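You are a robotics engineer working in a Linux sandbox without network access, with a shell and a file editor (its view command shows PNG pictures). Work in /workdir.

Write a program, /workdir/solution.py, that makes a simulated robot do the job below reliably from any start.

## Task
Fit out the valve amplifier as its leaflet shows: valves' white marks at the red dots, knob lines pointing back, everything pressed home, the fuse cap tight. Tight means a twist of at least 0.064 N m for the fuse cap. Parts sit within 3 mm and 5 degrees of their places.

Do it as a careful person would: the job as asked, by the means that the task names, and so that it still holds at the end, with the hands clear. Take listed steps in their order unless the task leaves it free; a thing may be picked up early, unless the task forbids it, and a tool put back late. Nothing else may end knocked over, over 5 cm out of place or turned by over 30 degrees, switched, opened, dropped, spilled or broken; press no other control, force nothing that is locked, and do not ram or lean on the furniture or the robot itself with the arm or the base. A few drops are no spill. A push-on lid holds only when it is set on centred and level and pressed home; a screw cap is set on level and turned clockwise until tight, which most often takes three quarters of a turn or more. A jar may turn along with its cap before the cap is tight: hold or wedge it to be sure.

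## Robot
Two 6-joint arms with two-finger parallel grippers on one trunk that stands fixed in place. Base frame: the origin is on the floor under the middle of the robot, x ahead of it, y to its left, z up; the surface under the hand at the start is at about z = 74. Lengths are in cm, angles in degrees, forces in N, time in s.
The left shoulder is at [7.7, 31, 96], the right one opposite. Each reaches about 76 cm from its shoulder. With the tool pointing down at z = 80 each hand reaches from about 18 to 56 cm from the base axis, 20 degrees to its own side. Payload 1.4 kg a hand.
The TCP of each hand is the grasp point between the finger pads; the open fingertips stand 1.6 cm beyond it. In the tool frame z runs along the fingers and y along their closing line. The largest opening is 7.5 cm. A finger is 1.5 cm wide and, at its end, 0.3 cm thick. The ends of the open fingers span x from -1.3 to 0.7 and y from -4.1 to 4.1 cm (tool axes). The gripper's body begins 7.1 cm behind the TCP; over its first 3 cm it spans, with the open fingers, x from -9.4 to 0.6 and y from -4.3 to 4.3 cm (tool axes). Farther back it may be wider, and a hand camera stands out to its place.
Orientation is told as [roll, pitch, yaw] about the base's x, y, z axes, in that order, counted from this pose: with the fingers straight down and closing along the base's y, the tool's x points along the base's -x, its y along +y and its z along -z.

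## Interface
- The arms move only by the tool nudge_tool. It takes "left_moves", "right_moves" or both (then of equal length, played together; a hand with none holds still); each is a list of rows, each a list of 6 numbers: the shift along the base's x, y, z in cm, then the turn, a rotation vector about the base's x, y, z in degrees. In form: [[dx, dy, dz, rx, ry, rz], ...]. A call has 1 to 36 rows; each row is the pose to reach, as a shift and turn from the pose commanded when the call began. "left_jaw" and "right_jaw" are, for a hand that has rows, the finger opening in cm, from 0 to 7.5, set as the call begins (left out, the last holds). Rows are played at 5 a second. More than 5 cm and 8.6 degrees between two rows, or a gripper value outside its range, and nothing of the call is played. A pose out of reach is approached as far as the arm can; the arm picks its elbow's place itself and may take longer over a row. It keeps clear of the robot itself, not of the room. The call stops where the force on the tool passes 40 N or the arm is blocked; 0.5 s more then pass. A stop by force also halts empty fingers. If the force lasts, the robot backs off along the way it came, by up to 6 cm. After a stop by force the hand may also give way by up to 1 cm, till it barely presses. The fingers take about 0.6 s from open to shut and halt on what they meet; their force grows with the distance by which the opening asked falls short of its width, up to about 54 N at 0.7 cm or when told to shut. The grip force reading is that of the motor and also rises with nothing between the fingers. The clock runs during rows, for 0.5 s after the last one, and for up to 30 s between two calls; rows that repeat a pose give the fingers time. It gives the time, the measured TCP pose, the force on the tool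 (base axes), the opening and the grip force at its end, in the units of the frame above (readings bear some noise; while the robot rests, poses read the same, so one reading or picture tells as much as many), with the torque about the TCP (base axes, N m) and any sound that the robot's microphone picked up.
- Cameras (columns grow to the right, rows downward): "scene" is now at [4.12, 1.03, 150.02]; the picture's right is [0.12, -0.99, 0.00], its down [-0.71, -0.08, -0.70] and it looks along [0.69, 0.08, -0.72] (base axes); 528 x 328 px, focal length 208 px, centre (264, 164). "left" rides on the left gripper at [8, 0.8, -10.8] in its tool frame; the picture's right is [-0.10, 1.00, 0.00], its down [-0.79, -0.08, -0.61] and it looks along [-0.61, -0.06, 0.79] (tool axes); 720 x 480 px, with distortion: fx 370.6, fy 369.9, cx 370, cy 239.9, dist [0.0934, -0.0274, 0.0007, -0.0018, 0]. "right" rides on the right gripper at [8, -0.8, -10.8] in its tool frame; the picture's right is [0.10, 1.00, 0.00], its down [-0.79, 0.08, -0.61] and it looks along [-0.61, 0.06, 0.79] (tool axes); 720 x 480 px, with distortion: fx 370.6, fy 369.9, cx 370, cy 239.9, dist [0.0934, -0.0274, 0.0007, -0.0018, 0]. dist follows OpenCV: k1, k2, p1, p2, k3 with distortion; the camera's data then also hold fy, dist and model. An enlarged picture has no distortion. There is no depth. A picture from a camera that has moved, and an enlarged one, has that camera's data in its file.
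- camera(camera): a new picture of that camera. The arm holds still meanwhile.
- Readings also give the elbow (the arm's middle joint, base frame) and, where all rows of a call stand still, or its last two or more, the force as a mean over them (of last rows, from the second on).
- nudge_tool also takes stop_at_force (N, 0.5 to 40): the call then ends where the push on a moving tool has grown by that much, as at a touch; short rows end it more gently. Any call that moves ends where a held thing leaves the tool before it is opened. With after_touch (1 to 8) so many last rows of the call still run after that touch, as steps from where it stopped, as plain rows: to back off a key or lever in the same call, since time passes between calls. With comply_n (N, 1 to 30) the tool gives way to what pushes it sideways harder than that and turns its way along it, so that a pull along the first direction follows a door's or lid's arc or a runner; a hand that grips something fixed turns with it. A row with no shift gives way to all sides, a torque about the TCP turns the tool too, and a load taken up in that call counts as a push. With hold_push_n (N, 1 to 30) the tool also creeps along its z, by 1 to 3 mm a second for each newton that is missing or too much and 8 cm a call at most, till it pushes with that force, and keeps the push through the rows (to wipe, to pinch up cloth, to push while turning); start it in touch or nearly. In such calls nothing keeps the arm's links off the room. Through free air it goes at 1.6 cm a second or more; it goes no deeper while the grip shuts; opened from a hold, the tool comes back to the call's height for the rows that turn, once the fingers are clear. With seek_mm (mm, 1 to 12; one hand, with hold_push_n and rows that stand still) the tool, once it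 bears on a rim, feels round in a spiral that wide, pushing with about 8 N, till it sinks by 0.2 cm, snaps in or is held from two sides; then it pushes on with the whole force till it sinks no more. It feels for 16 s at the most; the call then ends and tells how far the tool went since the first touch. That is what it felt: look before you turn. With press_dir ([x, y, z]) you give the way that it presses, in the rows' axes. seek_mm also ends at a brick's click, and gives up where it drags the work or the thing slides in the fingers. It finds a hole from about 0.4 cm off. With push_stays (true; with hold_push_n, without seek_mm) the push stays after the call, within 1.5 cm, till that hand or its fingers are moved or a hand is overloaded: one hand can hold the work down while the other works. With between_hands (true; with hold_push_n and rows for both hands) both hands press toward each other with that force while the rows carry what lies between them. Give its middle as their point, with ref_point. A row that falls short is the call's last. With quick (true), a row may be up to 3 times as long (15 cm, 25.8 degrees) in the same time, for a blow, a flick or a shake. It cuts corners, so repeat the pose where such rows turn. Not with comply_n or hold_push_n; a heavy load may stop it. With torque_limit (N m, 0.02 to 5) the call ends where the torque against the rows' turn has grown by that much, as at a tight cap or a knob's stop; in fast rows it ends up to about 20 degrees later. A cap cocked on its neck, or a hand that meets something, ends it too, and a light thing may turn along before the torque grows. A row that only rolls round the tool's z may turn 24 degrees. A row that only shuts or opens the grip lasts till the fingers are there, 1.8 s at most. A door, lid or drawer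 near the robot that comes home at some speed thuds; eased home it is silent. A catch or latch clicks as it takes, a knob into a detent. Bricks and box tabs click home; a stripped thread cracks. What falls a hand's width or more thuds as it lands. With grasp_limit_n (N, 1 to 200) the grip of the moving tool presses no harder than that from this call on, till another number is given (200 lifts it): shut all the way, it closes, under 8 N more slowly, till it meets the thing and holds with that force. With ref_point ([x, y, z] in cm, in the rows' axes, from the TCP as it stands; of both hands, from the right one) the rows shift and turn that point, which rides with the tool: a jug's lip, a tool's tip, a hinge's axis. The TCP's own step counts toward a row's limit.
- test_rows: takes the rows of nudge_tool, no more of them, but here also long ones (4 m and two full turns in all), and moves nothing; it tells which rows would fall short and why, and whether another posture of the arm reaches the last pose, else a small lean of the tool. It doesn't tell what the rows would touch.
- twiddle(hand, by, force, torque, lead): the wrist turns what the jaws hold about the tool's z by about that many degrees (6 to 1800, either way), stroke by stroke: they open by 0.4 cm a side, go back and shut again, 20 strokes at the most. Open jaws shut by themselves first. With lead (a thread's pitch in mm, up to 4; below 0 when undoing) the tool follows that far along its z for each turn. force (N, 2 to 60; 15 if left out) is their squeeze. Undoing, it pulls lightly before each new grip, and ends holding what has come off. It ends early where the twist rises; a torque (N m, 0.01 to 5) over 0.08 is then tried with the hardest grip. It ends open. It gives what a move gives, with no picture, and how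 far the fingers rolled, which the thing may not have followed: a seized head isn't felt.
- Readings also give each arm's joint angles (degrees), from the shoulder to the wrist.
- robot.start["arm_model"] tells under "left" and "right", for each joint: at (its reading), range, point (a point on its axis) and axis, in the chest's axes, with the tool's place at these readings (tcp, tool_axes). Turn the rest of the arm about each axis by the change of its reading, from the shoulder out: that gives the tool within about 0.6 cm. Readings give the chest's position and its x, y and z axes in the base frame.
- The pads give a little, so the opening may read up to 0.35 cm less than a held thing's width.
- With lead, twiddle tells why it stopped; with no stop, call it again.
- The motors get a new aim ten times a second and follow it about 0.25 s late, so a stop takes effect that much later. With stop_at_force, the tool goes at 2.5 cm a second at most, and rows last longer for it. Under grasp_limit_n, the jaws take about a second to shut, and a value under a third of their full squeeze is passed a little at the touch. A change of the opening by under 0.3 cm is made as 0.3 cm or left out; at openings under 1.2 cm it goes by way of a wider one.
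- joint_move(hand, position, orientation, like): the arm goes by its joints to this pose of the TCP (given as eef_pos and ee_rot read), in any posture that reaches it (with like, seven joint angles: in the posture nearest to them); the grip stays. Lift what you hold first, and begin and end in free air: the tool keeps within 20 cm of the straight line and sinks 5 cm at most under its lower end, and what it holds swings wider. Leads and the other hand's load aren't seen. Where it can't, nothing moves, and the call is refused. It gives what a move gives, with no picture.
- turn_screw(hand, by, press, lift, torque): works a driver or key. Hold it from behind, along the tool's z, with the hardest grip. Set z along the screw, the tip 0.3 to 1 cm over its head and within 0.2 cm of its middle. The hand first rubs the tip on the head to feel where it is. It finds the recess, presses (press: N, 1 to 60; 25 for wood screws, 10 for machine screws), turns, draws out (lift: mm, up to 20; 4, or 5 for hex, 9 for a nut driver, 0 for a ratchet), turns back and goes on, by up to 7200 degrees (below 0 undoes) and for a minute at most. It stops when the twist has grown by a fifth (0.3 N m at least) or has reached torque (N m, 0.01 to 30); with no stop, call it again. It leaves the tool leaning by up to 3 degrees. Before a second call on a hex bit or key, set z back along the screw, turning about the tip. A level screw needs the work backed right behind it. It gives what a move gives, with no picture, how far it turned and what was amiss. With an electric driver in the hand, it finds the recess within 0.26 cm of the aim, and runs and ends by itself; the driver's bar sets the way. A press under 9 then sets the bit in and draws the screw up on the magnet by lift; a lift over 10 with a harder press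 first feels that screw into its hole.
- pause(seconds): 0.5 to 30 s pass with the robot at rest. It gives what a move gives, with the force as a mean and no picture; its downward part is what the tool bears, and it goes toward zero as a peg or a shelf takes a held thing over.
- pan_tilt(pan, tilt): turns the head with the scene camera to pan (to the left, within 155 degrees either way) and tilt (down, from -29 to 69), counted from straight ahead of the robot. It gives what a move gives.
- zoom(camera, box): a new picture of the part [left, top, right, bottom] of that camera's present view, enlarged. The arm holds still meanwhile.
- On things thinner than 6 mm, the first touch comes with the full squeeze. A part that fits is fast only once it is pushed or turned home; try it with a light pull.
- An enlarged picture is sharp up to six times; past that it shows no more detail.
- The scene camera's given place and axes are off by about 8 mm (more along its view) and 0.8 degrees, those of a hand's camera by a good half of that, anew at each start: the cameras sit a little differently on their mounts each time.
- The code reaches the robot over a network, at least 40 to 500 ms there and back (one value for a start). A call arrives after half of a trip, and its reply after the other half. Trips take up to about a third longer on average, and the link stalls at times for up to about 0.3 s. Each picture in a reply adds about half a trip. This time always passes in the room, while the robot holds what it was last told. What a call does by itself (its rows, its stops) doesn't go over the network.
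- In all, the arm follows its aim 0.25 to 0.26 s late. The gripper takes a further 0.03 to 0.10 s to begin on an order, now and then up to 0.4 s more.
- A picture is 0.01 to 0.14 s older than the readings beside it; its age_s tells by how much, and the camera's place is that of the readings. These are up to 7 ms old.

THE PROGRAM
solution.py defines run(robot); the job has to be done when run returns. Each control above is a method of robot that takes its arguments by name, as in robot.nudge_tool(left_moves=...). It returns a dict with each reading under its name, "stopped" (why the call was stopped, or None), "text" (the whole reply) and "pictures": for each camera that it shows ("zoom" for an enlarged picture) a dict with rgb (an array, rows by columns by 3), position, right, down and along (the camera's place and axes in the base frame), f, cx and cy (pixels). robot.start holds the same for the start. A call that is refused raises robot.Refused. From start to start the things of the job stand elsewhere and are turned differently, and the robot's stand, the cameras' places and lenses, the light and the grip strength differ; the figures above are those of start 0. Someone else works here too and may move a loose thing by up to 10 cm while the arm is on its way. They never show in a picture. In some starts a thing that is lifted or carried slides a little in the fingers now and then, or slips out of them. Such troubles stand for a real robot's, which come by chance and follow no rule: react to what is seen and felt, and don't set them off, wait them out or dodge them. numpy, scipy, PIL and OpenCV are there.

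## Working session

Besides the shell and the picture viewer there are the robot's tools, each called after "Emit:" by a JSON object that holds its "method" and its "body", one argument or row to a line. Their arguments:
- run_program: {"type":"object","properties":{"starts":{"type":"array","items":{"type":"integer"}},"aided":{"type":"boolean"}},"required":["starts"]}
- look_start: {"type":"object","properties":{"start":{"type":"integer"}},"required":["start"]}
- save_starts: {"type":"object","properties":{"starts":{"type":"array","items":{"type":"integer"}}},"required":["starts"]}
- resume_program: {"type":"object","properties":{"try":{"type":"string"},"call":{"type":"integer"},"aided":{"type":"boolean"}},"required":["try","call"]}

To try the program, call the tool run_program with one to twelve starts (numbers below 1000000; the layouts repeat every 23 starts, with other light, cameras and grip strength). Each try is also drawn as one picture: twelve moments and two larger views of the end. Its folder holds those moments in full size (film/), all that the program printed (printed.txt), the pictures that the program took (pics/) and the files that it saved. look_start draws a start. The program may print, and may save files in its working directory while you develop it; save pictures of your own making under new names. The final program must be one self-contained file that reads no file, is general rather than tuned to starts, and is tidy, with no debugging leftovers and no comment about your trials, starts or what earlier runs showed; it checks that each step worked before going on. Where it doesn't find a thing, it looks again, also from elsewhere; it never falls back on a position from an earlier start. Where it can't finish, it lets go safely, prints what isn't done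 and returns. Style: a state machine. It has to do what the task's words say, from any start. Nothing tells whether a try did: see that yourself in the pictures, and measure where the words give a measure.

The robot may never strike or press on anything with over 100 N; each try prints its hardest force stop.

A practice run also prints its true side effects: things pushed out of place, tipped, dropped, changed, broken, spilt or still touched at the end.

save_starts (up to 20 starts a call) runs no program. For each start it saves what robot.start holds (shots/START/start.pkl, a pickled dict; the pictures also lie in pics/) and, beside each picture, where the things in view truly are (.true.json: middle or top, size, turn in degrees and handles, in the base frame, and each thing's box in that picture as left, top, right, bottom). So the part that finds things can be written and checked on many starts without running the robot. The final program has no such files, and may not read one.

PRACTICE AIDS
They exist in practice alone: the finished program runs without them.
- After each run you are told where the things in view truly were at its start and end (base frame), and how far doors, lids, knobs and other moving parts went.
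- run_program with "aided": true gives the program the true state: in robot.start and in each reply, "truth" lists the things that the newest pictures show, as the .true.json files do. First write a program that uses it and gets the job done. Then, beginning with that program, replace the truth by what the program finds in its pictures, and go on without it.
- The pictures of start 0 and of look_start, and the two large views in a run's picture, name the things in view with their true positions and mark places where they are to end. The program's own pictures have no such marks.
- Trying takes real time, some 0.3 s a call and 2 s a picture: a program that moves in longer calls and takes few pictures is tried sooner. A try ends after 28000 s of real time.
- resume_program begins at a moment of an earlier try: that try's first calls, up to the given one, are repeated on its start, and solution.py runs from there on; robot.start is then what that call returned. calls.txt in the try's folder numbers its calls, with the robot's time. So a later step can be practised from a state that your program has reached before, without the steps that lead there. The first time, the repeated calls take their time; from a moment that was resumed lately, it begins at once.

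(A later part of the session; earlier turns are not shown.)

```bash
cd /workdir; cat src/kin.py src/vision.py
```

```text
import math
import numpy as np
import cv2
from scipy import ndimage, optimize
from scipy.spatial.transform import Rotation

# ---------------------------------------------------------------- geometry

UP = np.array([0.0, 0.0, 1.0])
TOOL_DOWN = np.diag([-1.0, 1.0, -1.0])


def vec(*values):
    return np.array(values, float)


def unit(v):
    return v / np.linalg.norm(v, axis=-1, keepdims=True)


def wrap(degrees):
    return (degrees + 180.0) % 360.0 - 180.0


def rot(rotvec):
    """Rotation matrix of a rotation vector in degrees."""
    return cv2.Rodrigues(np.radians(np.asarray(rotvec, float)))[0]


def rotvec(matrix):
    return Rotation.from_matrix(matrix).as_rotvec(degrees=True)


def rot_z(degrees):
    c, s = math.cos(math.radians(degrees)), math.sin(math.radians(degrees))
    return np.array([[c, -s, 0], [s, c, 0], [0, 0, 1.0]])


def rot_y(degrees):
    c, s = math.cos(math.radians(degrees)), math.sin(math.radians(degrees))
    return np.array([[c, 0, s], [0, 1.0, 0], [-s, 0, c]])


def rot_x(degrees):
    c, s = math.cos(math.radians(degrees)), math.sin(math.radians(degrees))
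    return np.array([[1.0, 0, 0], [0, c, -s], [0, s, c]])


def pose(position=(0, 0, 0), rotation=None):
    T = np.eye(4)
    T[:3, 3] = position
    if rotation is not None:
        T[:3, :3] = rotation
    return T


def inverse(T):
    return pose(-T[:3, :3].T @ T[:3, 3], T[:3, :3].T)


def apply(T, points):
    return np.asarray(points, float) @ T[:3, :3].T + T[:3, 3]


def shifted(T, shift):
    return pose(T[:3, 3] + shift, T[:3, :3])


def difference(goal, start):
    """Shift and turn (base axes) that lead from one pose to another."""
    return np.r_[goal[:3, 3] - start[:3, 3], rotvec(goal[:3, :3] @ start[:3, :3].T)]


def stepped(T, step):
    return pose(T[:3, 3] + step[:3], rot(step[3:]) @ T[:3, :3])


def hand_rotation(heading, lean):
    """Jaws level, the camera behind the fingers looking toward heading, fingers leaning that way."""
    return rot_z(heading) @ rot_y(-lean) @ TOOL_DOWN


# -------------------------------------------------------------- kinematics

class Kinematics:
    """Closed-form model of one arm, with its lengths taken from the robot's arm model."""

    def __init__(self, model, chest):
        keep = [0, 1, 3, 4, 5, 6]
        point = np.array(model["point"], float)[keep] + chest
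        axis = np.array(model["axis"], float)[keep]
        at = np.array(model["at"], float)[keep]
        self.limits = np.array(model["range"], float)[keep]
        self.foot = vec(point[0, 0], point[0, 1], point[1, 2])
        self.side = float(np.sign(axis[0, 2]))
        self.offset = np.linalg.norm(point[1, :2] - point[0, :2])
        self.upper = np.linalg.norm(point[2] - point[1])
        fore = point[3] - point[2]
        self.fore = np.linalg.norm(fore)
        self.crank = at[1] + at[2] - math.degrees(math.atan2(np.hypot(*fore[:2]), fore[2]))
        self.wrist = np.linalg.norm(np.cross(point[4] - point[3], axis[4]))
        centre = point[4] - axis[4] * np.dot(point[4] - point[3], axis[4])
        self.reach = np.array(model["tool_axes"], float) @ (np.array(model["tcp"]) + chest - centre)
        self.reach[1] = 0.0

    def frames(self, q):
        """Points and axes of the six joints, and the tool's pose."""
        plane = rot_z(self.side * q[0])
        across, up = plane[:, 1], UP
        shoulder = self.foot + self.offset * plane[:, 0]
        elbow = shoulder + self.upper * (plane @ rot_y(q[1]))[:, 2]
        wrist = elbow + self.fore * (plane @ rot_y(q[1] + q[2] - self.crank))[:, 2]
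        link = plane @ rot_y(q[1] + q[2] + q[3])
        centre = wrist + self.wrist * link[:, 2]
        R = link @ rot_x(self.side * (q[4] - 90.0)) @ rot_z(q[5] * self.side)
        points = np.array([self.foot, shoulder, elbow, wrist, centre, centre])
        axes = np.array([self.side * up, across, across, across, self.side * link[:, 0], self.side * R[:, 2]])
        return points, axes, pose(centre + R @ self.reach, R)

    def solve(self, T):
        """Joint angles (elbow up) for a tool pose, or None where it is out of reach."""
        R = T[:3, :3]
        centre = T[:3, 3] - R @ self.reach - self.foot
        heading = math.degrees(math.atan2(centre[1], centre[0]))
        local = rot_z(-heading) @ R
        swing = -math.degrees(math.asin(np.clip(local[1, 2], -1, 1)))
        pitch = math.degrees(math.atan2(local[0, 2], local[2, 2])) % 360.0
        last = (rot_y(pitch) @ rot_x(swing)).T @ local
        roll = math.degrees(math.atan2(last[1, 0], last[0, 0]))
        out = math.hypot(centre[0], centre[1]) - self.offset - self.wrist * math.sin(math.radians(pitch))
        high = centre[2] - self.wrist * math.cos(math.radians(pitch))
        span = math.hypot(out, high)
        cosine = (span ** 2 - self.upper ** 2 - self.fore ** 2) / (2 * self.upper * self.fore)
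        if abs(cosine) > 1:
            return None
        bend = math.acos(cosine)
        lift = math.degrees(math.atan2(out, high) - math.atan2(self.fore * math.sin(bend),
                                                               self.upper + self.fore * cosine))
        elbow = math.degrees(bend) + self.crank
        return vec(self.side * heading, lift, elbow, pitch - lift - elbow, 90 + self.side * swing,
                   self.side * roll)

    def jacobian(self, q):
        """Shift (cm) and turn (degrees) of the tool for a degree at each joint."""
        points, axes, T = self.frames(q)
        return np.vstack([np.radians(np.cross(axes, T[:3, 3] - points)).T, axes.T])
# ------------------------------------------------------------------ solids

class Lathe:
    """A solid of revolution about z, given by (radius, height) corners from the bottom up."""

    def __init__(self, profile):
        self.r, self.z = np.array(profile, float).T
        self.radius, self.bottom, self.top = self.r.max(), self.z[0], self.z[-1]
        self.low, self.high = vec(-self.radius, -self.radius, self.bottom), vec(self.radius, self.radius, self.top)

    def radius_at(self, z):
        return np.interp(z, self.z + np.arange(len(self.z)) * 1e-6, self.r)

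    def distance(self, points):
        out = np.hypot(points[..., 0], points[..., 1]) - self.radius_at(points[..., 2])
        beyond = np.maximum(self.bottom - points[..., 2], points[..., 2] - self.top)
        return np.where((out > 0) & (beyond > 0), np.hypot(out, beyond), np.maximum(out, beyond))


class Box:
    def __init__(self, low, high):
        self.low, self.high = vec(*low), vec(*high)
        self.middle, self.half = (self.high + self.low) / 2, (self.high - self.low) / 2

    def distance(self, points):
        d = np.abs(points - self.middle) - self.half
        return np.linalg.norm(np.maximum(d, 0), axis=-1) + np.minimum(d.max(axis=-1), 0)


class Gripper:
    """The hand in its tool frame, at a given opening."""
    Z = vec(-6.0, -5.2, -4.6, -3.6, -2.8, -1.6, -0.5, 1.6)
    BACK = vec(-9.7, -9.6, -7.5, -5.6, -4.7, -3.5, -2.6, -0.8)
    THICK = vec(2.6, 2.6, 2.6, 1.9, 1.5, 1.05, 0.7, 0.3)
    FRONT = 0.55

    def __init__(self, opening):
        self.gap = opening / 2
        wide = max(5.5, self.gap + 2.6)
        self.rack = Box((-9.7, -wide, -8.5), (0.7, wide, -5.8))

    def distance(self, points):
        x, y, z = points[..., 0], np.abs(points[..., 1]) - self.gap, points[..., 2]
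        finger = np.maximum.reduce([x - self.FRONT, 0.75 * (np.interp(z, self.Z, self.BACK) - x), -y,
                                    y - np.interp(z, self.Z, self.THICK), z - self.Z[-1], self.Z[0] - z])
        return np.minimum(finger, self.rack.distance(points))

    def skin(self):
        """Points on the hand's surface: the fingers first, then rack, motor and camera."""
        fingers = []
        for z in np.linspace(self.Z[-1], self.Z[0], 12):
            back, thick = np.interp(z, self.Z, self.BACK), np.interp(z, self.Z, self.THICK)
            for x in np.linspace(back, self.FRONT, 2 + int((self.FRONT - back) / 1.5)):
                fingers += [(x, side * (self.gap + t), z) for side in (-1, 1) for t in (0, thick)]
        wide = self.rack.half[1]
        body = [(x, y, z) for x in np.linspace(-9.7, 0.7, 7) for y in np.linspace(-wide, wide, 7)
                for z in (-5.8, -8.5)]
        body += [(-4.4 + 3.2 * math.cos(a), 3.2 * math.sin(a), z) for z in (-11, -13, -15, -17, -19, -21)
                 for a in np.arange(0, 6.28, 0.785)]
        body += [(x, 0, -11.5) for x in (0.5, 2, 3.5, 5, 6.5)]
        body += [(8.5 + 1.7 * math.cos(a), y, -11.8 + 1.7 * math.sin(a)) for y in (-2, 0, 2)
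                 for a in np.arange(0, 6.28, 1.57)]
        return np.array(fingers), np.array(body)


def hidden(points, eye, solids):
    """Which points are screened from the eye by solids, each as (shape, pose, margin)."""
    toward = eye - points
    length = np.linalg.norm(toward, axis=-1, keepdims=True)
    steps = np.r_[np.arange(0.1, 4, 0.13), np.arange(4, 30, 0.25)]
    steps = steps[steps < length.min(initial=30.0)]
    path = points[:, None] + (toward / length)[:, None] * steps[:, None]
    screened = np.zeros(len(points), bool)
    for shape, place, margin in solids:
        screened |= (shape.distance(apply(inverse(place), path)) < margin).any(axis=1)
    return screened


# ---------------------------------------------------------------- pictures

class View:
    """A picture with its lens; points are given in the camera's own frame."""

    def __init__(self, picture):
        self.rgb = np.asarray(picture["rgb"], np.float32)
        self.size = vec(self.rgb.shape[1], self.rgb.shape[0])
        self.focal = vec(picture["f"], picture.get("fy") or picture["f"])
        self.centre = vec(picture["cx"], picture["cy"]) - 0.5
        self.dist = np.array(picture.get("dist") if picture.get("dist") is not None else [0] * 5, float)
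        u, _, vt = np.linalg.svd(np.array([picture["right"], picture["down"], picture["along"]], float).T)
        self.pose = pose(picture["position"], u @ vt)

    def project(self, points):
        depth = np.maximum(points[..., 2], 0.5)
        x, y = points[..., 0] / depth, points[..., 1] / depth
        if self.dist.any():
            k1, k2, p1, p2, k3 = self.dist
            r = np.minimum(x * x + y * y, 2.0)
            gain = 1 + r * (k1 + r * (k2 + r * k3))
            x, y = (x * gain + 2 * p1 * x * y + p2 * (r + 2 * x * x),
                    y * gain + 2 * p2 * x * y + p1 * (r + 2 * y * y))
        return np.stack([x, y], axis=-1) * self.focal + self.centre

    def rays(self, pixels):
        flat = ((np.asarray(pixels, float) - self.centre) / self.focal).reshape(-1, 1, 2)
        flat = cv2.undistortPoints(flat, np.eye(3), self.dist).reshape(-1, 2)
        return unit(np.c_[flat, np.ones(len(flat))])

    def contains(self, pixels, border=3):
        return ((pixels > border) & (pixels < self.size - 1 - border)).all(axis=-1)

    def sample(self, pixels, image=None):
        """Colours (or values of another image of this size) at the pixels."""
        image = self.rgb if image is None else image
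        flat = np.asarray(pixels, np.float32).reshape(-1, 2)
        padded = np.resize(flat, (-(-len(flat) // 1024), 1024, 2))
        values = cv2.remap(image, padded, None, cv2.INTER_LINEAR, borderMode=cv2.BORDER_REPLICATE)
        return values.reshape((-1,) + image.shape[2:])[:len(flat)].reshape(pixels.shape[:-1] + image.shape[2:])


# ------------------------------------------------- fitting models to pictures

class Marks:
    """Points of a model: on edges (with their tangents) or the middles of small dark spots."""

    def __init__(self, points=(), tangents=(), spot=0.0):
        self.points = np.array(points, float).reshape(-1, 3)
        self.tangents = np.broadcast_to(np.array(tangents, float).reshape(-1, 3), self.points.shape)
        self.spot = np.broadcast_to(np.array(spot, float), len(self.points))

    def __add__(self, other):
        return Marks(np.r_[self.points, other.points], np.r_[self.tangents, other.tangents],
                     np.r_[self.spot, other.spot])

    def __getitem__(self, keep):
        return Marks(self.points[keep], self.tangents[keep], self.spot[keep])

    def __len__(self):
        return len(self.points)

    def moved(self, T):
        return Marks(apply(T, self.points), self.tangents @ T[:3, :3].T, self.spot)


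def line_marks(start, end, spacing):
    start, end = vec(*start), vec(*end)
    count = max(1, int(np.linalg.norm(end - start) / spacing))
    return Marks(start + (end - start) * (np.arange(count)[:, None] + 0.5) / count, unit(end - start))


def ring_marks(radius, height, spacing):
    angle = np.linspace(0, 2 * np.pi, max(12, int(2 * np.pi * radius / spacing)), endpoint=False)
    c, s = np.cos(angle), np.sin(angle)
    return Marks(np.c_[radius * c, radius * s, 0 * c + height], np.c_[-s, c, 0 * c])


def flank_marks(lower, upper, eye, spacing):
    """The two outline edges of the cone between two (radius, height) corners."""
    (r1, z1), (r2, z2) = lower, upper
    cosine = (r1 + (r2 - r1) / (z2 - z1) * (eye[2] - z1)) / max(math.hypot(eye[0], eye[1]), 1e-6)
    marks = Marks()
    if abs(cosine) < 0.97:
        for side in (-1, 1):
            a = math.atan2(eye[1], eye[0]) + side * math.acos(cosine)
            c, s = math.cos(a), math.sin(a)
            marks += line_marks((r1 * c, r1 * s, z1), (r2 * c, r2 * s, z2), spacing)
    return marks


def normals_of(view, T, marks):
    """Pixels of the marks, their normals in the picture and the pixels to a cm there."""
    inside = apply(T, marks.points)
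    pixels = view.project(inside)
    along = unit(view.project(apply(T, marks.points + 0.01 * marks.tangents)) - pixels + 1e-9)
    return pixels, along[:, ::-1] * (1, -1), view.focal[0] / inside[:, 2]


def find_edges(view, T, marks, reach):
    """For each mark the nearest strong edge across it: pixel, normal and weight."""
    pixels, normals, scale = normals_of(view, T, marks)
    span = max(1.5, reach * float(np.median(scale)))
    step = max(0.5, span / 12)
    half = int(span / step) + 6
    across = np.arange(-half, half + 1) * step
    aside = np.linspace(-1, 1, 5) * float(np.clip(0.04 * np.median(scale), 1.2, 4))
    grid = (pixels[:, None, None] + normals[:, None, None] * across[:, None, None]
            + (normals[:, ::-1] * (1, -1))[:, None, None] * aside[:, None])
    profile = view.sample(grid).mean(axis=2)
    blur = max(0.9 / step, 1.0)
    slope = np.linalg.norm(ndimage.gaussian_filter1d(profile, blur, axis=1, order=1), axis=-1) * blur
    level = ndimage.gaussian_filter1d(profile.mean(axis=-1), 2 * blur, axis=1)
    strength = slope / (0.012 * level + 0.7)
    peak = (slope >= np.roll(slope, 1, 1)) & (slope > np.roll(slope, -1, 1)) & (np.abs(across) <= span)
    merit = peak * strength / (strength + 4) * np.exp(-(across / span) ** 2)
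    row, best = np.arange(len(pixels)), np.clip(merit.argmax(axis=1), 1, len(across) - 2)
    a, b, c = (slope[row, best + k] for k in (-1, 0, 1))
    offset = across[best] + step * np.clip(0.5 * (a - c) / np.minimum(a - 2 * b + c, -1e-6), -1, 1)
    weight = np.clip((strength[row, best] - 1.0) / 2.5, 0, 1) * peak[row, best]
    return pixels + normals * offset[:, None], normals, weight


def find_spots(view, T, marks, reach):
    """For each mark the middle of the nearest dark spot in its level plane: pixel and weight."""
    found, weight = np.zeros((len(marks), 2)), np.zeros(len(marks))
    for size in np.unique(marks.spot):
        which = marks.spot == size
        step = size / 3
        half = int((reach + 2.5 * size) / step)
        axis = np.arange(-half, half + 1) * step
        grid = np.stack(np.meshgrid(axis, axis, [0.0], indexing="ij"), axis=-1)[:, :, 0]
        shade = view.sample(view.project(apply(T, marks.points[which, None, None] + grid)))[..., 1]
        wide = ndimage.gaussian_filter(shade, (0, 4.5, 4.5), mode="nearest")
        dark = 1 - ndimage.gaussian_filter(shade, (0, 2, 2), mode="nearest") / (wide + 1)
        far = np.linalg.norm(grid, axis=-1)
        peak = (dark == ndimage.maximum_filter(dark, (1, 3, 3))) & (far <= reach + step)
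        merit = peak * np.clip(dark, 0, 0.1) * np.exp(-(far / (reach + step)) ** 2)
        row = np.arange(which.sum())
        i, j = np.clip(np.unravel_index(merit.reshape(len(row), -1).argmax(axis=1), far.shape), 1, 2 * half - 1)
        middle = dark[row, i, j]
        point, roundness = marks.points[which] + grid[i, j], []
        for k, (a, c) in enumerate(((dark[row, i - 1, j], dark[row, i + 1, j]),
                                    (dark[row, i, j - 1], dark[row, i, j + 1]))):
            curve = np.minimum(a - 2 * middle + c, -1e-6)
            point[:, k] += step * np.clip(0.5 * (a - c) / curve, -1, 1)
            roundness.append(-curve)
        found[which] = view.project(apply(T, point))
        weight[which] = (np.clip((middle - 0.015) / 0.03, 0, 1) * peak[row, i, j]
                         * (np.minimum(*roundness) > 0.15 * np.maximum(*roundness)))
    return found, weight


class Fit:
    """A model's pose in the camera's frame, the share of its marks that were met, and its covariance."""

    def __init__(self, T, support, count, covariance):
        self.T, self.support, self.count, self.covariance = T, support, count, covariance


def nudged(T, step):
    return T @ pose(step[:3], rot(step[3:]))


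def own_step(T, start):
    """The step, in the model's own axes, that leads from start to T."""
    d = inverse(start) @ T
    return np.r_[d[:3, 3], rotvec(d[:3, :3])]


def pixel_slopes(view, T, points):
    base = view.project(apply(T, points))
    return base, np.stack([(view.project(apply(nudged(T, e * 0.01), points)) - base) / 0.01 for e in np.eye(6)], -1)


def visible_marks(view, T, marks):
    inside = apply(T, marks.points)
    return marks[view.contains(view.project(inside)) & (inside[:, 2] > 2)]


def refine(views, marks_for, T, prior, spread, reaches):
    """Move the model onto the pictures' edges and spots, searching ever less far."""
    stiffness = np.linalg.inv(spread) if np.ndim(spread) == 2 else np.diag(1.0 / np.square(spread))
    support, total, normal = 0.0, 0, stiffness
    for reach in reaches:
        marks, pairs, total = marks_for(T), [], 0
        for view in views:
            seen = visible_marks(view, T, marks)
            edges, spots = seen[seen.spot == 0], seen[seen.spot > 0]
            total += len(edges) + 4 * len(spots)
            if len(edges):
                pairs.append((view, edges.points) + find_edges(view, T, edges, reach) + (1.0,))
            if len(spots):
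                found, weight = find_spots(view, T, spots, reach)
                pairs += [(view, spots.points, found, np.tile(n, (len(spots), 1)), weight, 2.0) for n in np.eye(2)]
        if total < 8:
            return Fit(T, 0.0, total, np.linalg.inv(stiffness))
        for _ in range(3):
            normal, pull, support = stiffness.copy(), -stiffness @ own_step(T, prior), 0.0
            for view, points, found, normals, weight, worth in pairs:
                pixels, slopes = pixel_slopes(view, T, points)
                miss = ((found - pixels) * normals).sum(axis=1)
                J = np.einsum("nk,nkp->np", normals, slopes)
                noise = np.maximum(0.35 * reach * view.focal[0] / apply(T, points)[:, 2], 0.6)
                agree = weight / (1 + (miss / noise) ** 2) ** 2
                w = worth * agree / noise ** 2 / 2
                normal += J.T @ (J * w[:, None])
                pull += J.T @ (w * miss)
                support += worth * (np.minimum(2 * weight, 1) * (np.abs(miss) < 1.5 * noise)).sum()
            T = nudged(T, np.linalg.solve(normal, pull))
    return Fit(T, support / total, total, np.linalg.inv(normal))


def evidence_maps(view, blur):
    """Blurred maps of edge direction (three tensor parts) and of small dark spots."""
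    smooth = cv2.GaussianBlur(view.rgb, (0, 0), max(0.8, blur / 4))
    gain = max(0.9, blur / 4) / (0.012 * smooth.mean(axis=2) + 0.7) / 8
    gx, gy = (cv2.Sobel(smooth, cv2.CV_32F, *order) * gain[..., None] for order in ((1, 0), (0, 1)))
    tensor = np.stack([(gx * gx).sum(2), (gx * gy).sum(2), (gy * gy).sum(2)], axis=-1)
    tensor /= (tensor[..., 0] + tensor[..., 2] + 9)[..., None]
    green = cv2.GaussianBlur(view.rgb[..., 1], (0, 0), 0.7)
    size = 2 * int(2.5 * blur) + 3
    ground = cv2.morphologyEx(green, cv2.MORPH_CLOSE, np.ones((size, size), np.uint8))
    dark = np.clip(4 * (1 - green / (ground + 1)) - 0.4, 0, 1) * (ground > 0.7 * np.percentile(green, 80))
    dark = cv2.dilate(dark.astype(np.float32), np.ones((int(blur) | 1,) * 2, np.uint8))
    return cv2.GaussianBlur(np.dstack([tensor, dark]).astype(np.float32), (0, 0), 0.7 * blur)


def search(view, marks, T, shifts, variants, grain, keep):
    """The best few poses among the variants of T, each shifted by each of the shifts (model axes)."""
    marks = visible_marks(view, T, marks)
    if len(marks) < 6:
        return [T]
    marks = marks[(marks.spot > 0) | (np.arange(len(marks)) % (1 + len(marks) // 220) == 0)]
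    maps = evidence_maps(view, max(1.0, grain * view.focal[0] / np.median(apply(T, marks.points)[:, 2])))
    scores = []
    for variant in variants:
        base, slopes = pixel_slopes(view, variant, marks.points)
        nx, ny = normals_of(view, variant, marks)[1].T
        pixels = base + np.einsum("nkp,sp->snk", slopes[..., :3], shifts)
        m = view.sample(pixels, maps)
        edge = m[..., 0] * (nx * nx - 0.5 * ny * ny) + 3 * m[..., 1] * nx * ny + m[..., 2] * (ny * ny - 0.5 * nx * nx)
        scores.append((np.where(marks.spot > 0, 3 * m[..., 3], edge) * view.contains(pixels)).sum(axis=1))
    scores = np.array(scores)
    best, score, chosen = scores.argmax(axis=0), scores.max(axis=0), []
    for _ in range(keep):
        k = int(score.argmax())
        chosen.append(variants[best[k]] @ pose(shifts[k]))
        score[np.linalg.norm(shifts - shifts[k], axis=1) < 3 * grain] = -np.inf
    return chosen


def disc(radius, step, first=(1, 0, 0), second=(0, 1, 0)):
    """A grid of shifts over a disc in the plane of two directions."""
    axis = np.arange(-int(radius / step), int(radius / step) + 1) * step
    a, b = (g.ravel() for g in np.meshgrid(axis, axis))
    return (np.outer(a, first) + np.outer(b, second))[np.hypot(a, b) <= radius]
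```

```bash
cd /workdir; cat src/model.py src/parts.py src/arm.py
```

```text
# ------------------------------------------------- the amplifier and its parts
# The amplifier's frame lies on the table under its middle, x toward its back.

TABLE = 74.0
SOCKET_TOP = 6.9
PLATE = SOCKET_TOP - 1.7
SOCKET_Y = {"driver": 8.8, "output L": 2.7, "output R": -3.1, "rectifier": -8.9}
HOLES = np.array([(-0.6, 0.595), (-0.6, -0.595), (0.55, 0.555), (0.55, -0.555), (-1.39, 0.0)])
FRONT_ROW = -5.84
DIALS = {"small knob": (6.2, 1.448), "large knob": (0.0, 1.9)}
HOLDER_Y = -8.5
SOCKET = Lathe([(1.8, PLATE), (1.8, SOCKET_TOP)])
SHAFT = Lathe([(0.62, PLATE), (0.62, PLATE + 0.25), (0.3, PLATE + 0.25), (0.3, PLATE + 1.49)])
HOLDER = Lathe([(0.937, PLATE), (0.937, PLATE + 1.3), (0.625, PLATE + 1.3), (0.625, PLATE + 2.13)])
TRANSFORMERS = [Box((4.0, 5.5, PLATE), (8.4, 10.9, 10.2)), Box((4.0, -1.1, PLATE), (8.4, 4.3, 10.2)),
                Box((4.0, -11.1, PLATE), (8.4, -3.4, 11.4))]
CHASSIS = [Box((-8.5, -12, 0), (8.5, 12, PLATE)), Box((-8.7, 12, 0), (8.7, 13.2, PLATE + 0.2)),
           Box((-8.7, -13.2, 0), (8.7, -12, PLATE + 0.2))]
FITTINGS = ([(SOCKET, pose((0, y, 0))) for y in SOCKET_Y.values()]
            + [(SHAFT, pose((FRONT_ROW, y, 0))) for y, _ in DIALS.values()]
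            + [(HOLDER, pose((FRONT_ROW, HOLDER_Y, 0)))] + [(box, np.eye(4)) for box in TRANSFORMERS])


def amplifier_marks(eye, screens=()):
    """Holes, dots, dial ticks and edges of the amplifier that can be seen from the eye."""
    marks = Marks([(x, y + dy, SOCKET_TOP) for y in SOCKET_Y.values() for x, dy in HOLES], (1, 0, 0), 0.21)
    for y, radius in DIALS.values():
        angles = np.radians(27.0 * np.arange(-5, 6))
        marks += Marks([(FRONT_ROW + radius * math.cos(a), y + radius * math.sin(a), PLATE) for a in angles],
                       (1, 0, 0), 0.1)
    marks += line_marks((-8.31, -11.5, PLATE - 0.13), (-8.31, 11.5, PLATE - 0.13), 0.7)
    for y in (-11.9, 11.92):
        marks += line_marks((-8, y, PLATE - 0.04), (3.5, y, PLATE - 0.04), 0.7)
    for box in TRANSFORMERS:
        low, high = box.middle[1] - box.half[1] + 0.5, box.middle[1] + box.half[1] - 0.5
        marks += line_marks((4.03, low, PLATE), (4.03, high, PLATE), 0.9)
    for y in SOCKET_Y.values():
        marks += ring_marks(1.77, SOCKET_TOP - 0.03, 0.8).moved(pose((0, y, 0)))
    at = vec(FRONT_ROW, HOLDER_Y, 0)
    corners = list(zip(HOLDER.r, HOLDER.z))
    holder = flank_marks(*corners[:2], eye - at, 0.2) + flank_marks(*corners[2:], eye - at, 0.2)
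    for corner in (corners[0], corners[1], corners[3], (0.34, HOLDER.top - 0.02)):
        holder += ring_marks(*corner, 0.25)
    marks += holder.moved(pose(at))
    solids = [(shape, place, -0.06) for shape, place in FITTINGS] + list(screens)
    return marks[~hidden(marks.points, eye, solids)]


def finger_marks(opening):
    """The outline of the two fingers as their own camera sees it, in the tool frame."""
    outer = [(0.45, 0.27, 1.55), (0.45, 0.74, -1.08), (0.5, 1.24, -2.4), (0.55, 1.77, -3.8)]
    inner = [(0.35, 0.0, 1.6), (-0.75, 0.0, 1.6), (-2.6, 0.06, -0.4), (-4.08, 0.12, -2.4)]
    marks = Marks()
    for side in (-1, 1):
        for corners in (outer, inner):
            corners = [(x, side * (opening / 2 + y), z) for x, y, z in corners]
            for start, end in zip(corners, corners[1:]):
                marks += line_marks(start, end, 0.2)
        marks += Marks([(0.42, side * (opening / 2 + y), 1.6) for y in (0.1, 0.135, 0.17)], (0, 1, 0))
    return marks
class Part:
    """A loose part. Its frame lies in the middle of its underside, x toward the amplifier's back when fitted."""
    keyed = False        # whether its turn about its axis matters
    stands = 0.0         # height of its frame over the table where it is laid out
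    hangs = 0.0          # how far it reaches below its frame
    draw = 0.0           # how far it sticks in the block that holds it
    pad = (-0.3, 0.0, 0.8)
    squeeze = 40.0
    turns = range(-90, 91, 10)

    def __init__(self, name, profile, seat, entry, grip_height):
        self.name, self.body, self.seat = name, Lathe(profile), pose(seat)
        self.entry, self.grip_height = entry, grip_height
        self.width = 2 * float(self.body.radius_at(grip_height))
        self.place, self.fitted = None, False

    def hold(self, heading, lean):
        """The tool's pose in the part's frame."""
        R = hand_rotation(heading, lean)
        return pose(vec(0, 0, self.grip_height) - R @ self.pad, R)


class Valve(Part):
    keyed, stands, hangs, draw, pad = True, 2.0, 1.4, 1.4, (0.0, 0.0, 0.0)
    turns = range(-50, 51, 10)

    def __init__(self, name, radius, height, grip_height):
        profile = [(1.45, 0), (1.45, 2.2), (radius, 4.2), (radius, height - 3), (1.5, height - 1.8),
                   (1.45, height - 0.9), (0.7, height)]
        super().__init__(name, profile, (0, SOCKET_Y[name], SOCKET_TOP), 1.4, grip_height)


class Shield(Part):
    pad = (0.0, 0.0, 0.0)

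    def __init__(self):
        super().__init__("shield", [(2.0, 0), (2.0, 9.6)], (0, SOCKET_Y["driver"], PLATE), 9.1, 7.6)


class Fuse(Part):
    stands, draw, squeeze = 0.4, 1.2, 12.0

    def __init__(self):
        super().__init__("fuse", [(0.3, 0), (0.3, 3.2)], (FRONT_ROW, HOLDER_Y, HOLDER.top - 1.2), 1.2, 2.75)


class Cap(Part):
    def __init__(self):
        super().__init__("fuse cap", [(1.0, 0), (1.0, 2.2)], (FRONT_ROW, HOLDER_Y, PLATE + 1.3), 1.6, 1.55)


class Knob(Part):
    keyed = True

    def __init__(self, name, skirt, radius):
        profile = [(skirt, 0), (skirt, 0.3), (radius, 0.35), (radius, 1.88)]
        super().__init__(name, profile, (FRONT_ROW, DIALS[name][0], PLATE + 0.3), 1.2, 1.45)


def parts_in_order():
    return [Valve("rectifier", 1.9, 8.7, 5.0), Valve("output R", 1.9, 9.3, 5.5), Valve("output L", 1.9, 9.3, 5.5),
            Valve("driver", 1.45, 7.4, 5.0), Shield(), Fuse(), Cap(),
            Knob("small knob", 1.05, 0.95), Knob("large knob", 1.45, 1.3)]


VALVE_BLOCK = Box((-6.25, -6.25, 0), (6.25, 6.25, 2.0))
FUSE_BLOCK = Box((-1.8, -2.5, 0), (1.8, 2.5, 1.6))
ROBOT_PLATE = Box((-9, -42, 86.5), (16, 42, 89.5))
# -------------------------------------------------------------------- arms

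class Belief:
    """Kalman filter of how far the hand truly is from where the motors put it."""
    OFFSET, SAG, FOOT, TWIST, PLAY = slice(0, 6), slice(6, 10), slice(10, 13), slice(13, 16), slice(16, 22)
    SPREAD = vec(1.0, 1.0, 1.2, 2.0, 2.0, 2.0, 0.6, 0.6, 0.6, 0.6, 0.6, 0.6, 0.2, 0.5, 0.5, 0.5,
                 0.2, 0.25, 0.3, 0.5, 0.5, 0.5)
    LEVERS = vec(45.0, 25.0, 8.0, 8.0)

    def __init__(self, kinematics):
        self.kinematics = kinematics
        self.state = np.zeros(len(self.SPREAD))
        self.covariance = np.diag(self.SPREAD ** 2)
        self.joints = np.zeros(6)

    def kept(self, q):
        """How much of the play seen at the last look still holds at these joint angles."""
        return 0.97 * math.exp(-np.linalg.norm(q - self.joints) / 40.0)

    def tool(self, q, state=None):
        if state is None:
            state = self.state.copy()
            state[self.PLAY] *= self.kept(q)
        points, axes, T = self.kinematics.frames(q)
        lever = np.cross(axes, apply(T, (-4.4, 0, -12)) - points)[1:5, 2] / self.LEVERS
        true = q + state[self.OFFSET] + state[self.PLAY] + np.r_[0, state[self.SAG] * lever, 0]
        return shifted(self.kinematics.frames(true)[2], state[self.FOOT]) @ pose(rotation=rot(state[self.TWIST]))

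    def joints_for(self, goal):
        """Motor angles that bring the true hand to the goal, or None."""
        aim = goal
        for _ in range(4):
            q = self.kinematics.solve(aim)
            if q is None:
                return None
            aim = stepped(aim, difference(goal, self.tool(q)))
        return self.kinematics.solve(aim)

    def expect(self, q, mount, place):
        """Pose of a thing in the hand camera's frame, and its slopes against the state."""
        keep = np.ones(len(self.state))
        keep[self.PLAY] = self.kept(q)
        self.state, self.joints = self.state * keep, q
        self.covariance = self.covariance * np.outer(keep, keep) + np.diag((1 - keep ** 2) * self.SPREAD ** 2)
        T = inverse(self.tool(q, self.state) @ mount) @ place
        slopes = [own_step(inverse(self.tool(q, self.state + 0.01 * e) @ mount) @ place, T) / 0.01
                  for e in np.eye(len(self.state))]
        return T, np.array(slopes).T

    def learn(self, slopes, spread, step, remaining):
        gain = self.covariance @ slopes.T @ np.linalg.inv(spread)
        self.state = self.state + gain @ step
        self.covariance = self.covariance - gain @ (spread - remaining) @ gain.T


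class Arm:
    """One arm: its commanded pose, its readings and moves that allow for the joints' friction."""
    FRICTION = vec(0.2, 0.8, 0.25, 0.25, 0.3, 0.25)
    FINEST = vec(0.04, 0.08, 0.12, 0.12, 0.1, 0.15)
    STIFFNESS = vec(80.0, 80.0, 80.0, 10.0, 10.0, 10.0)

    def __init__(self, link, side):
        self.link, self.side = link, side
        self.kinematics = Kinematics(link.robot.start["arm_model"][side], vec(0, 0, link.reading["chest position"][2]))
        self.belief = Belief(self.kinematics)
        self.command = self.read
        self.mount = inverse(self.read) @ View(link.robot.start["pictures"][side]).pose

    @property
    def read(self):
        turn = Rotation.from_euler("xyz", self.link.reading[self.side + "_ee_rot"], degrees=True)
        return pose(self.link.reading[self.side + "_eef_pos"], turn.as_matrix() @ TOOL_DOWN)

    @property
    def joints(self):
        q = self.kinematics.solve(self.read)
        return q if q is not None else np.delete(vec(*self.link.reading[self.side + "_joint angles"]), 2)

    @property
    def tool(self):
        return self.belief.tool(self.joints)

    @property
    def opening(self):
        return self.link.reading[self.side + "_opening"]

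    @property
    def force(self):
        reading = self.link.reading
        return vec(*(reading.get(self.side + "_mean force") or reading[self.side + "_wrist_force"]))

    def allows(self, q):
        return bool(((q > self.kinematics.limits[:, 0] + 1) & (q < self.kinematics.limits[:, 1] - 1)).all())

    def play(self, poses, jaw=None, **options):
        """Command these poses, one to a row; returns why the arm stopped early, or None."""
        for first in range(0, len(poses), 36):
            part = poses[first:first + 36]
            arguments = {self.side + "_moves": [difference(T, self.command).tolist() for T in part]}
            if jaw is not None:
                arguments[self.side + "_jaw"] = float(jaw)
            stopped = self.link.call("nudge_tool", **arguments, **options)["stopped"]
            self.command = self.read if stopped else part[-1]
            if stopped:
                return stopped
        return None

    def glide(self, path, pace=1.0, rest=0, **options):
        """Command the joints through a list of postures, in rows that are short enough."""
        poses, last = [], self.command
        q = self.kinematics.solve(last)
        q = self.joints if q is None else q
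        for goal in path:
            for share in np.linspace(0, 1, 2 + int(4 * np.abs(goal - q).max()))[1:]:
                T = self.kinematics.frames(q + share * (goal - q))[2]
                step = difference(T, last)
                if np.linalg.norm(step[:3]) > 3.0 * pace or np.linalg.norm(step[3:]) > 6.0 * pace:
                    poses.append(T)
                    last = T
            q = goal
        poses += [self.kinematics.frames(q)[2]] * (1 + rest)
        return self.play(poses, **options)

    @property
    def trail(self):
        """How far each joint's command is ahead of the joint."""
        ordered = self.kinematics.solve(self.command)
        return np.zeros(6) if ordered is None else ordered - self.joints

    def line(self, goal, step=1.0, rest=0, **options):
        """Move the true hand straight to the goal, each joint led by what its friction takes."""
        start, q, lead, poses = self.tool, self.joints, self.trail, []
        way = difference(goal, start)
        count = max(1, math.ceil(max(np.linalg.norm(way[:3]) / step, np.linalg.norm(way[3:]) / (3 * step))))
        for share in np.arange(1, count + 1) / count:
            ahead = self.belief.joints_for(stepped(start, share * way))
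            if ahead is None:
                return "out of reach"
            lead = np.clip(lead + 6 * (ahead - q), -self.FRICTION, self.FRICTION)
            q = ahead
            poses.append(self.kinematics.frames(q + lead)[2])
        return self.play(poses + poses[-1:] * rest, **options)

    def settle(self, goal, point=(0, 0, 0), within=0.05, tries=8, **options):
        """Bring the true hand to the goal, judged at a point of the tool frame; returns the miss."""
        target = self.belief.joints_for(goal)
        for attempt in range(tries + 1):
            off = apply(goal, point) - apply(self.tool, point)
            miss = max(np.linalg.norm(off * (1, 1, 0.3)), np.linalg.norm(difference(goal, self.tool)[3:]) / 12)
            if miss < within or attempt == tries or target is None:
                return miss
            gap, trail = target - self.joints, self.trail
            moves, way = np.abs(gap) > self.FINEST, np.sign(gap)
            ahead = way * np.clip(way * trail + 0.3 * self.FRICTION, 0.6 * self.FRICTION, 2.0)
            if self.glide([np.where(moves, target + ahead, self.joints + 0.8 * trail)], **options):
                return math.inf

    def bearing(self, goal, force, point):
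        """The command under which the hand, held at the goal, presses with this force at a tool point."""
        q = self.belief.joints_for(goal)
        at = apply(goal, point)
        slopes = np.array([(apply(self.belief.tool(q + 0.01 * e), point) - at) / 0.01 for e in np.eye(6)])
        return q + np.degrees(np.degrees(slopes @ force) / 100 / self.STIFFNESS)

    def grip(self, opening, rows=4, **options):
        return self.play([self.command] * rows, jaw=opening, **options)


class Link:
    """The robot with its newest reading."""

    def __init__(self, robot):
        self.robot, self.reading = robot, robot.start

    def call(self, name, **arguments):
        self.reading = getattr(self.robot, name)(**arguments)
        return self.reading

    def picture(self, camera):
        return View(self.robot.camera(camera=camera)["pictures"][camera])

    def close_up(self, camera, view, points, border=0.0):
        """An enlarged picture round points (camera frame) of the camera's present view."""
        pixels = view.project(points)
        middle = (pixels.min(axis=0) + pixels.max(axis=0)) / 2
        half = np.ptp(pixels, axis=0) / 2 + border * view.focal / points[:, 2].mean()
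        half = view.size * np.clip((half / view.size).max(), 1 / 12, 0.45)
        middle = np.clip(middle, half, view.size - half)
        box = np.r_[middle - half, middle + half].tolist()
        return View(self.robot.zoom(camera=camera, box=box)["pictures"]["zoom"])
```

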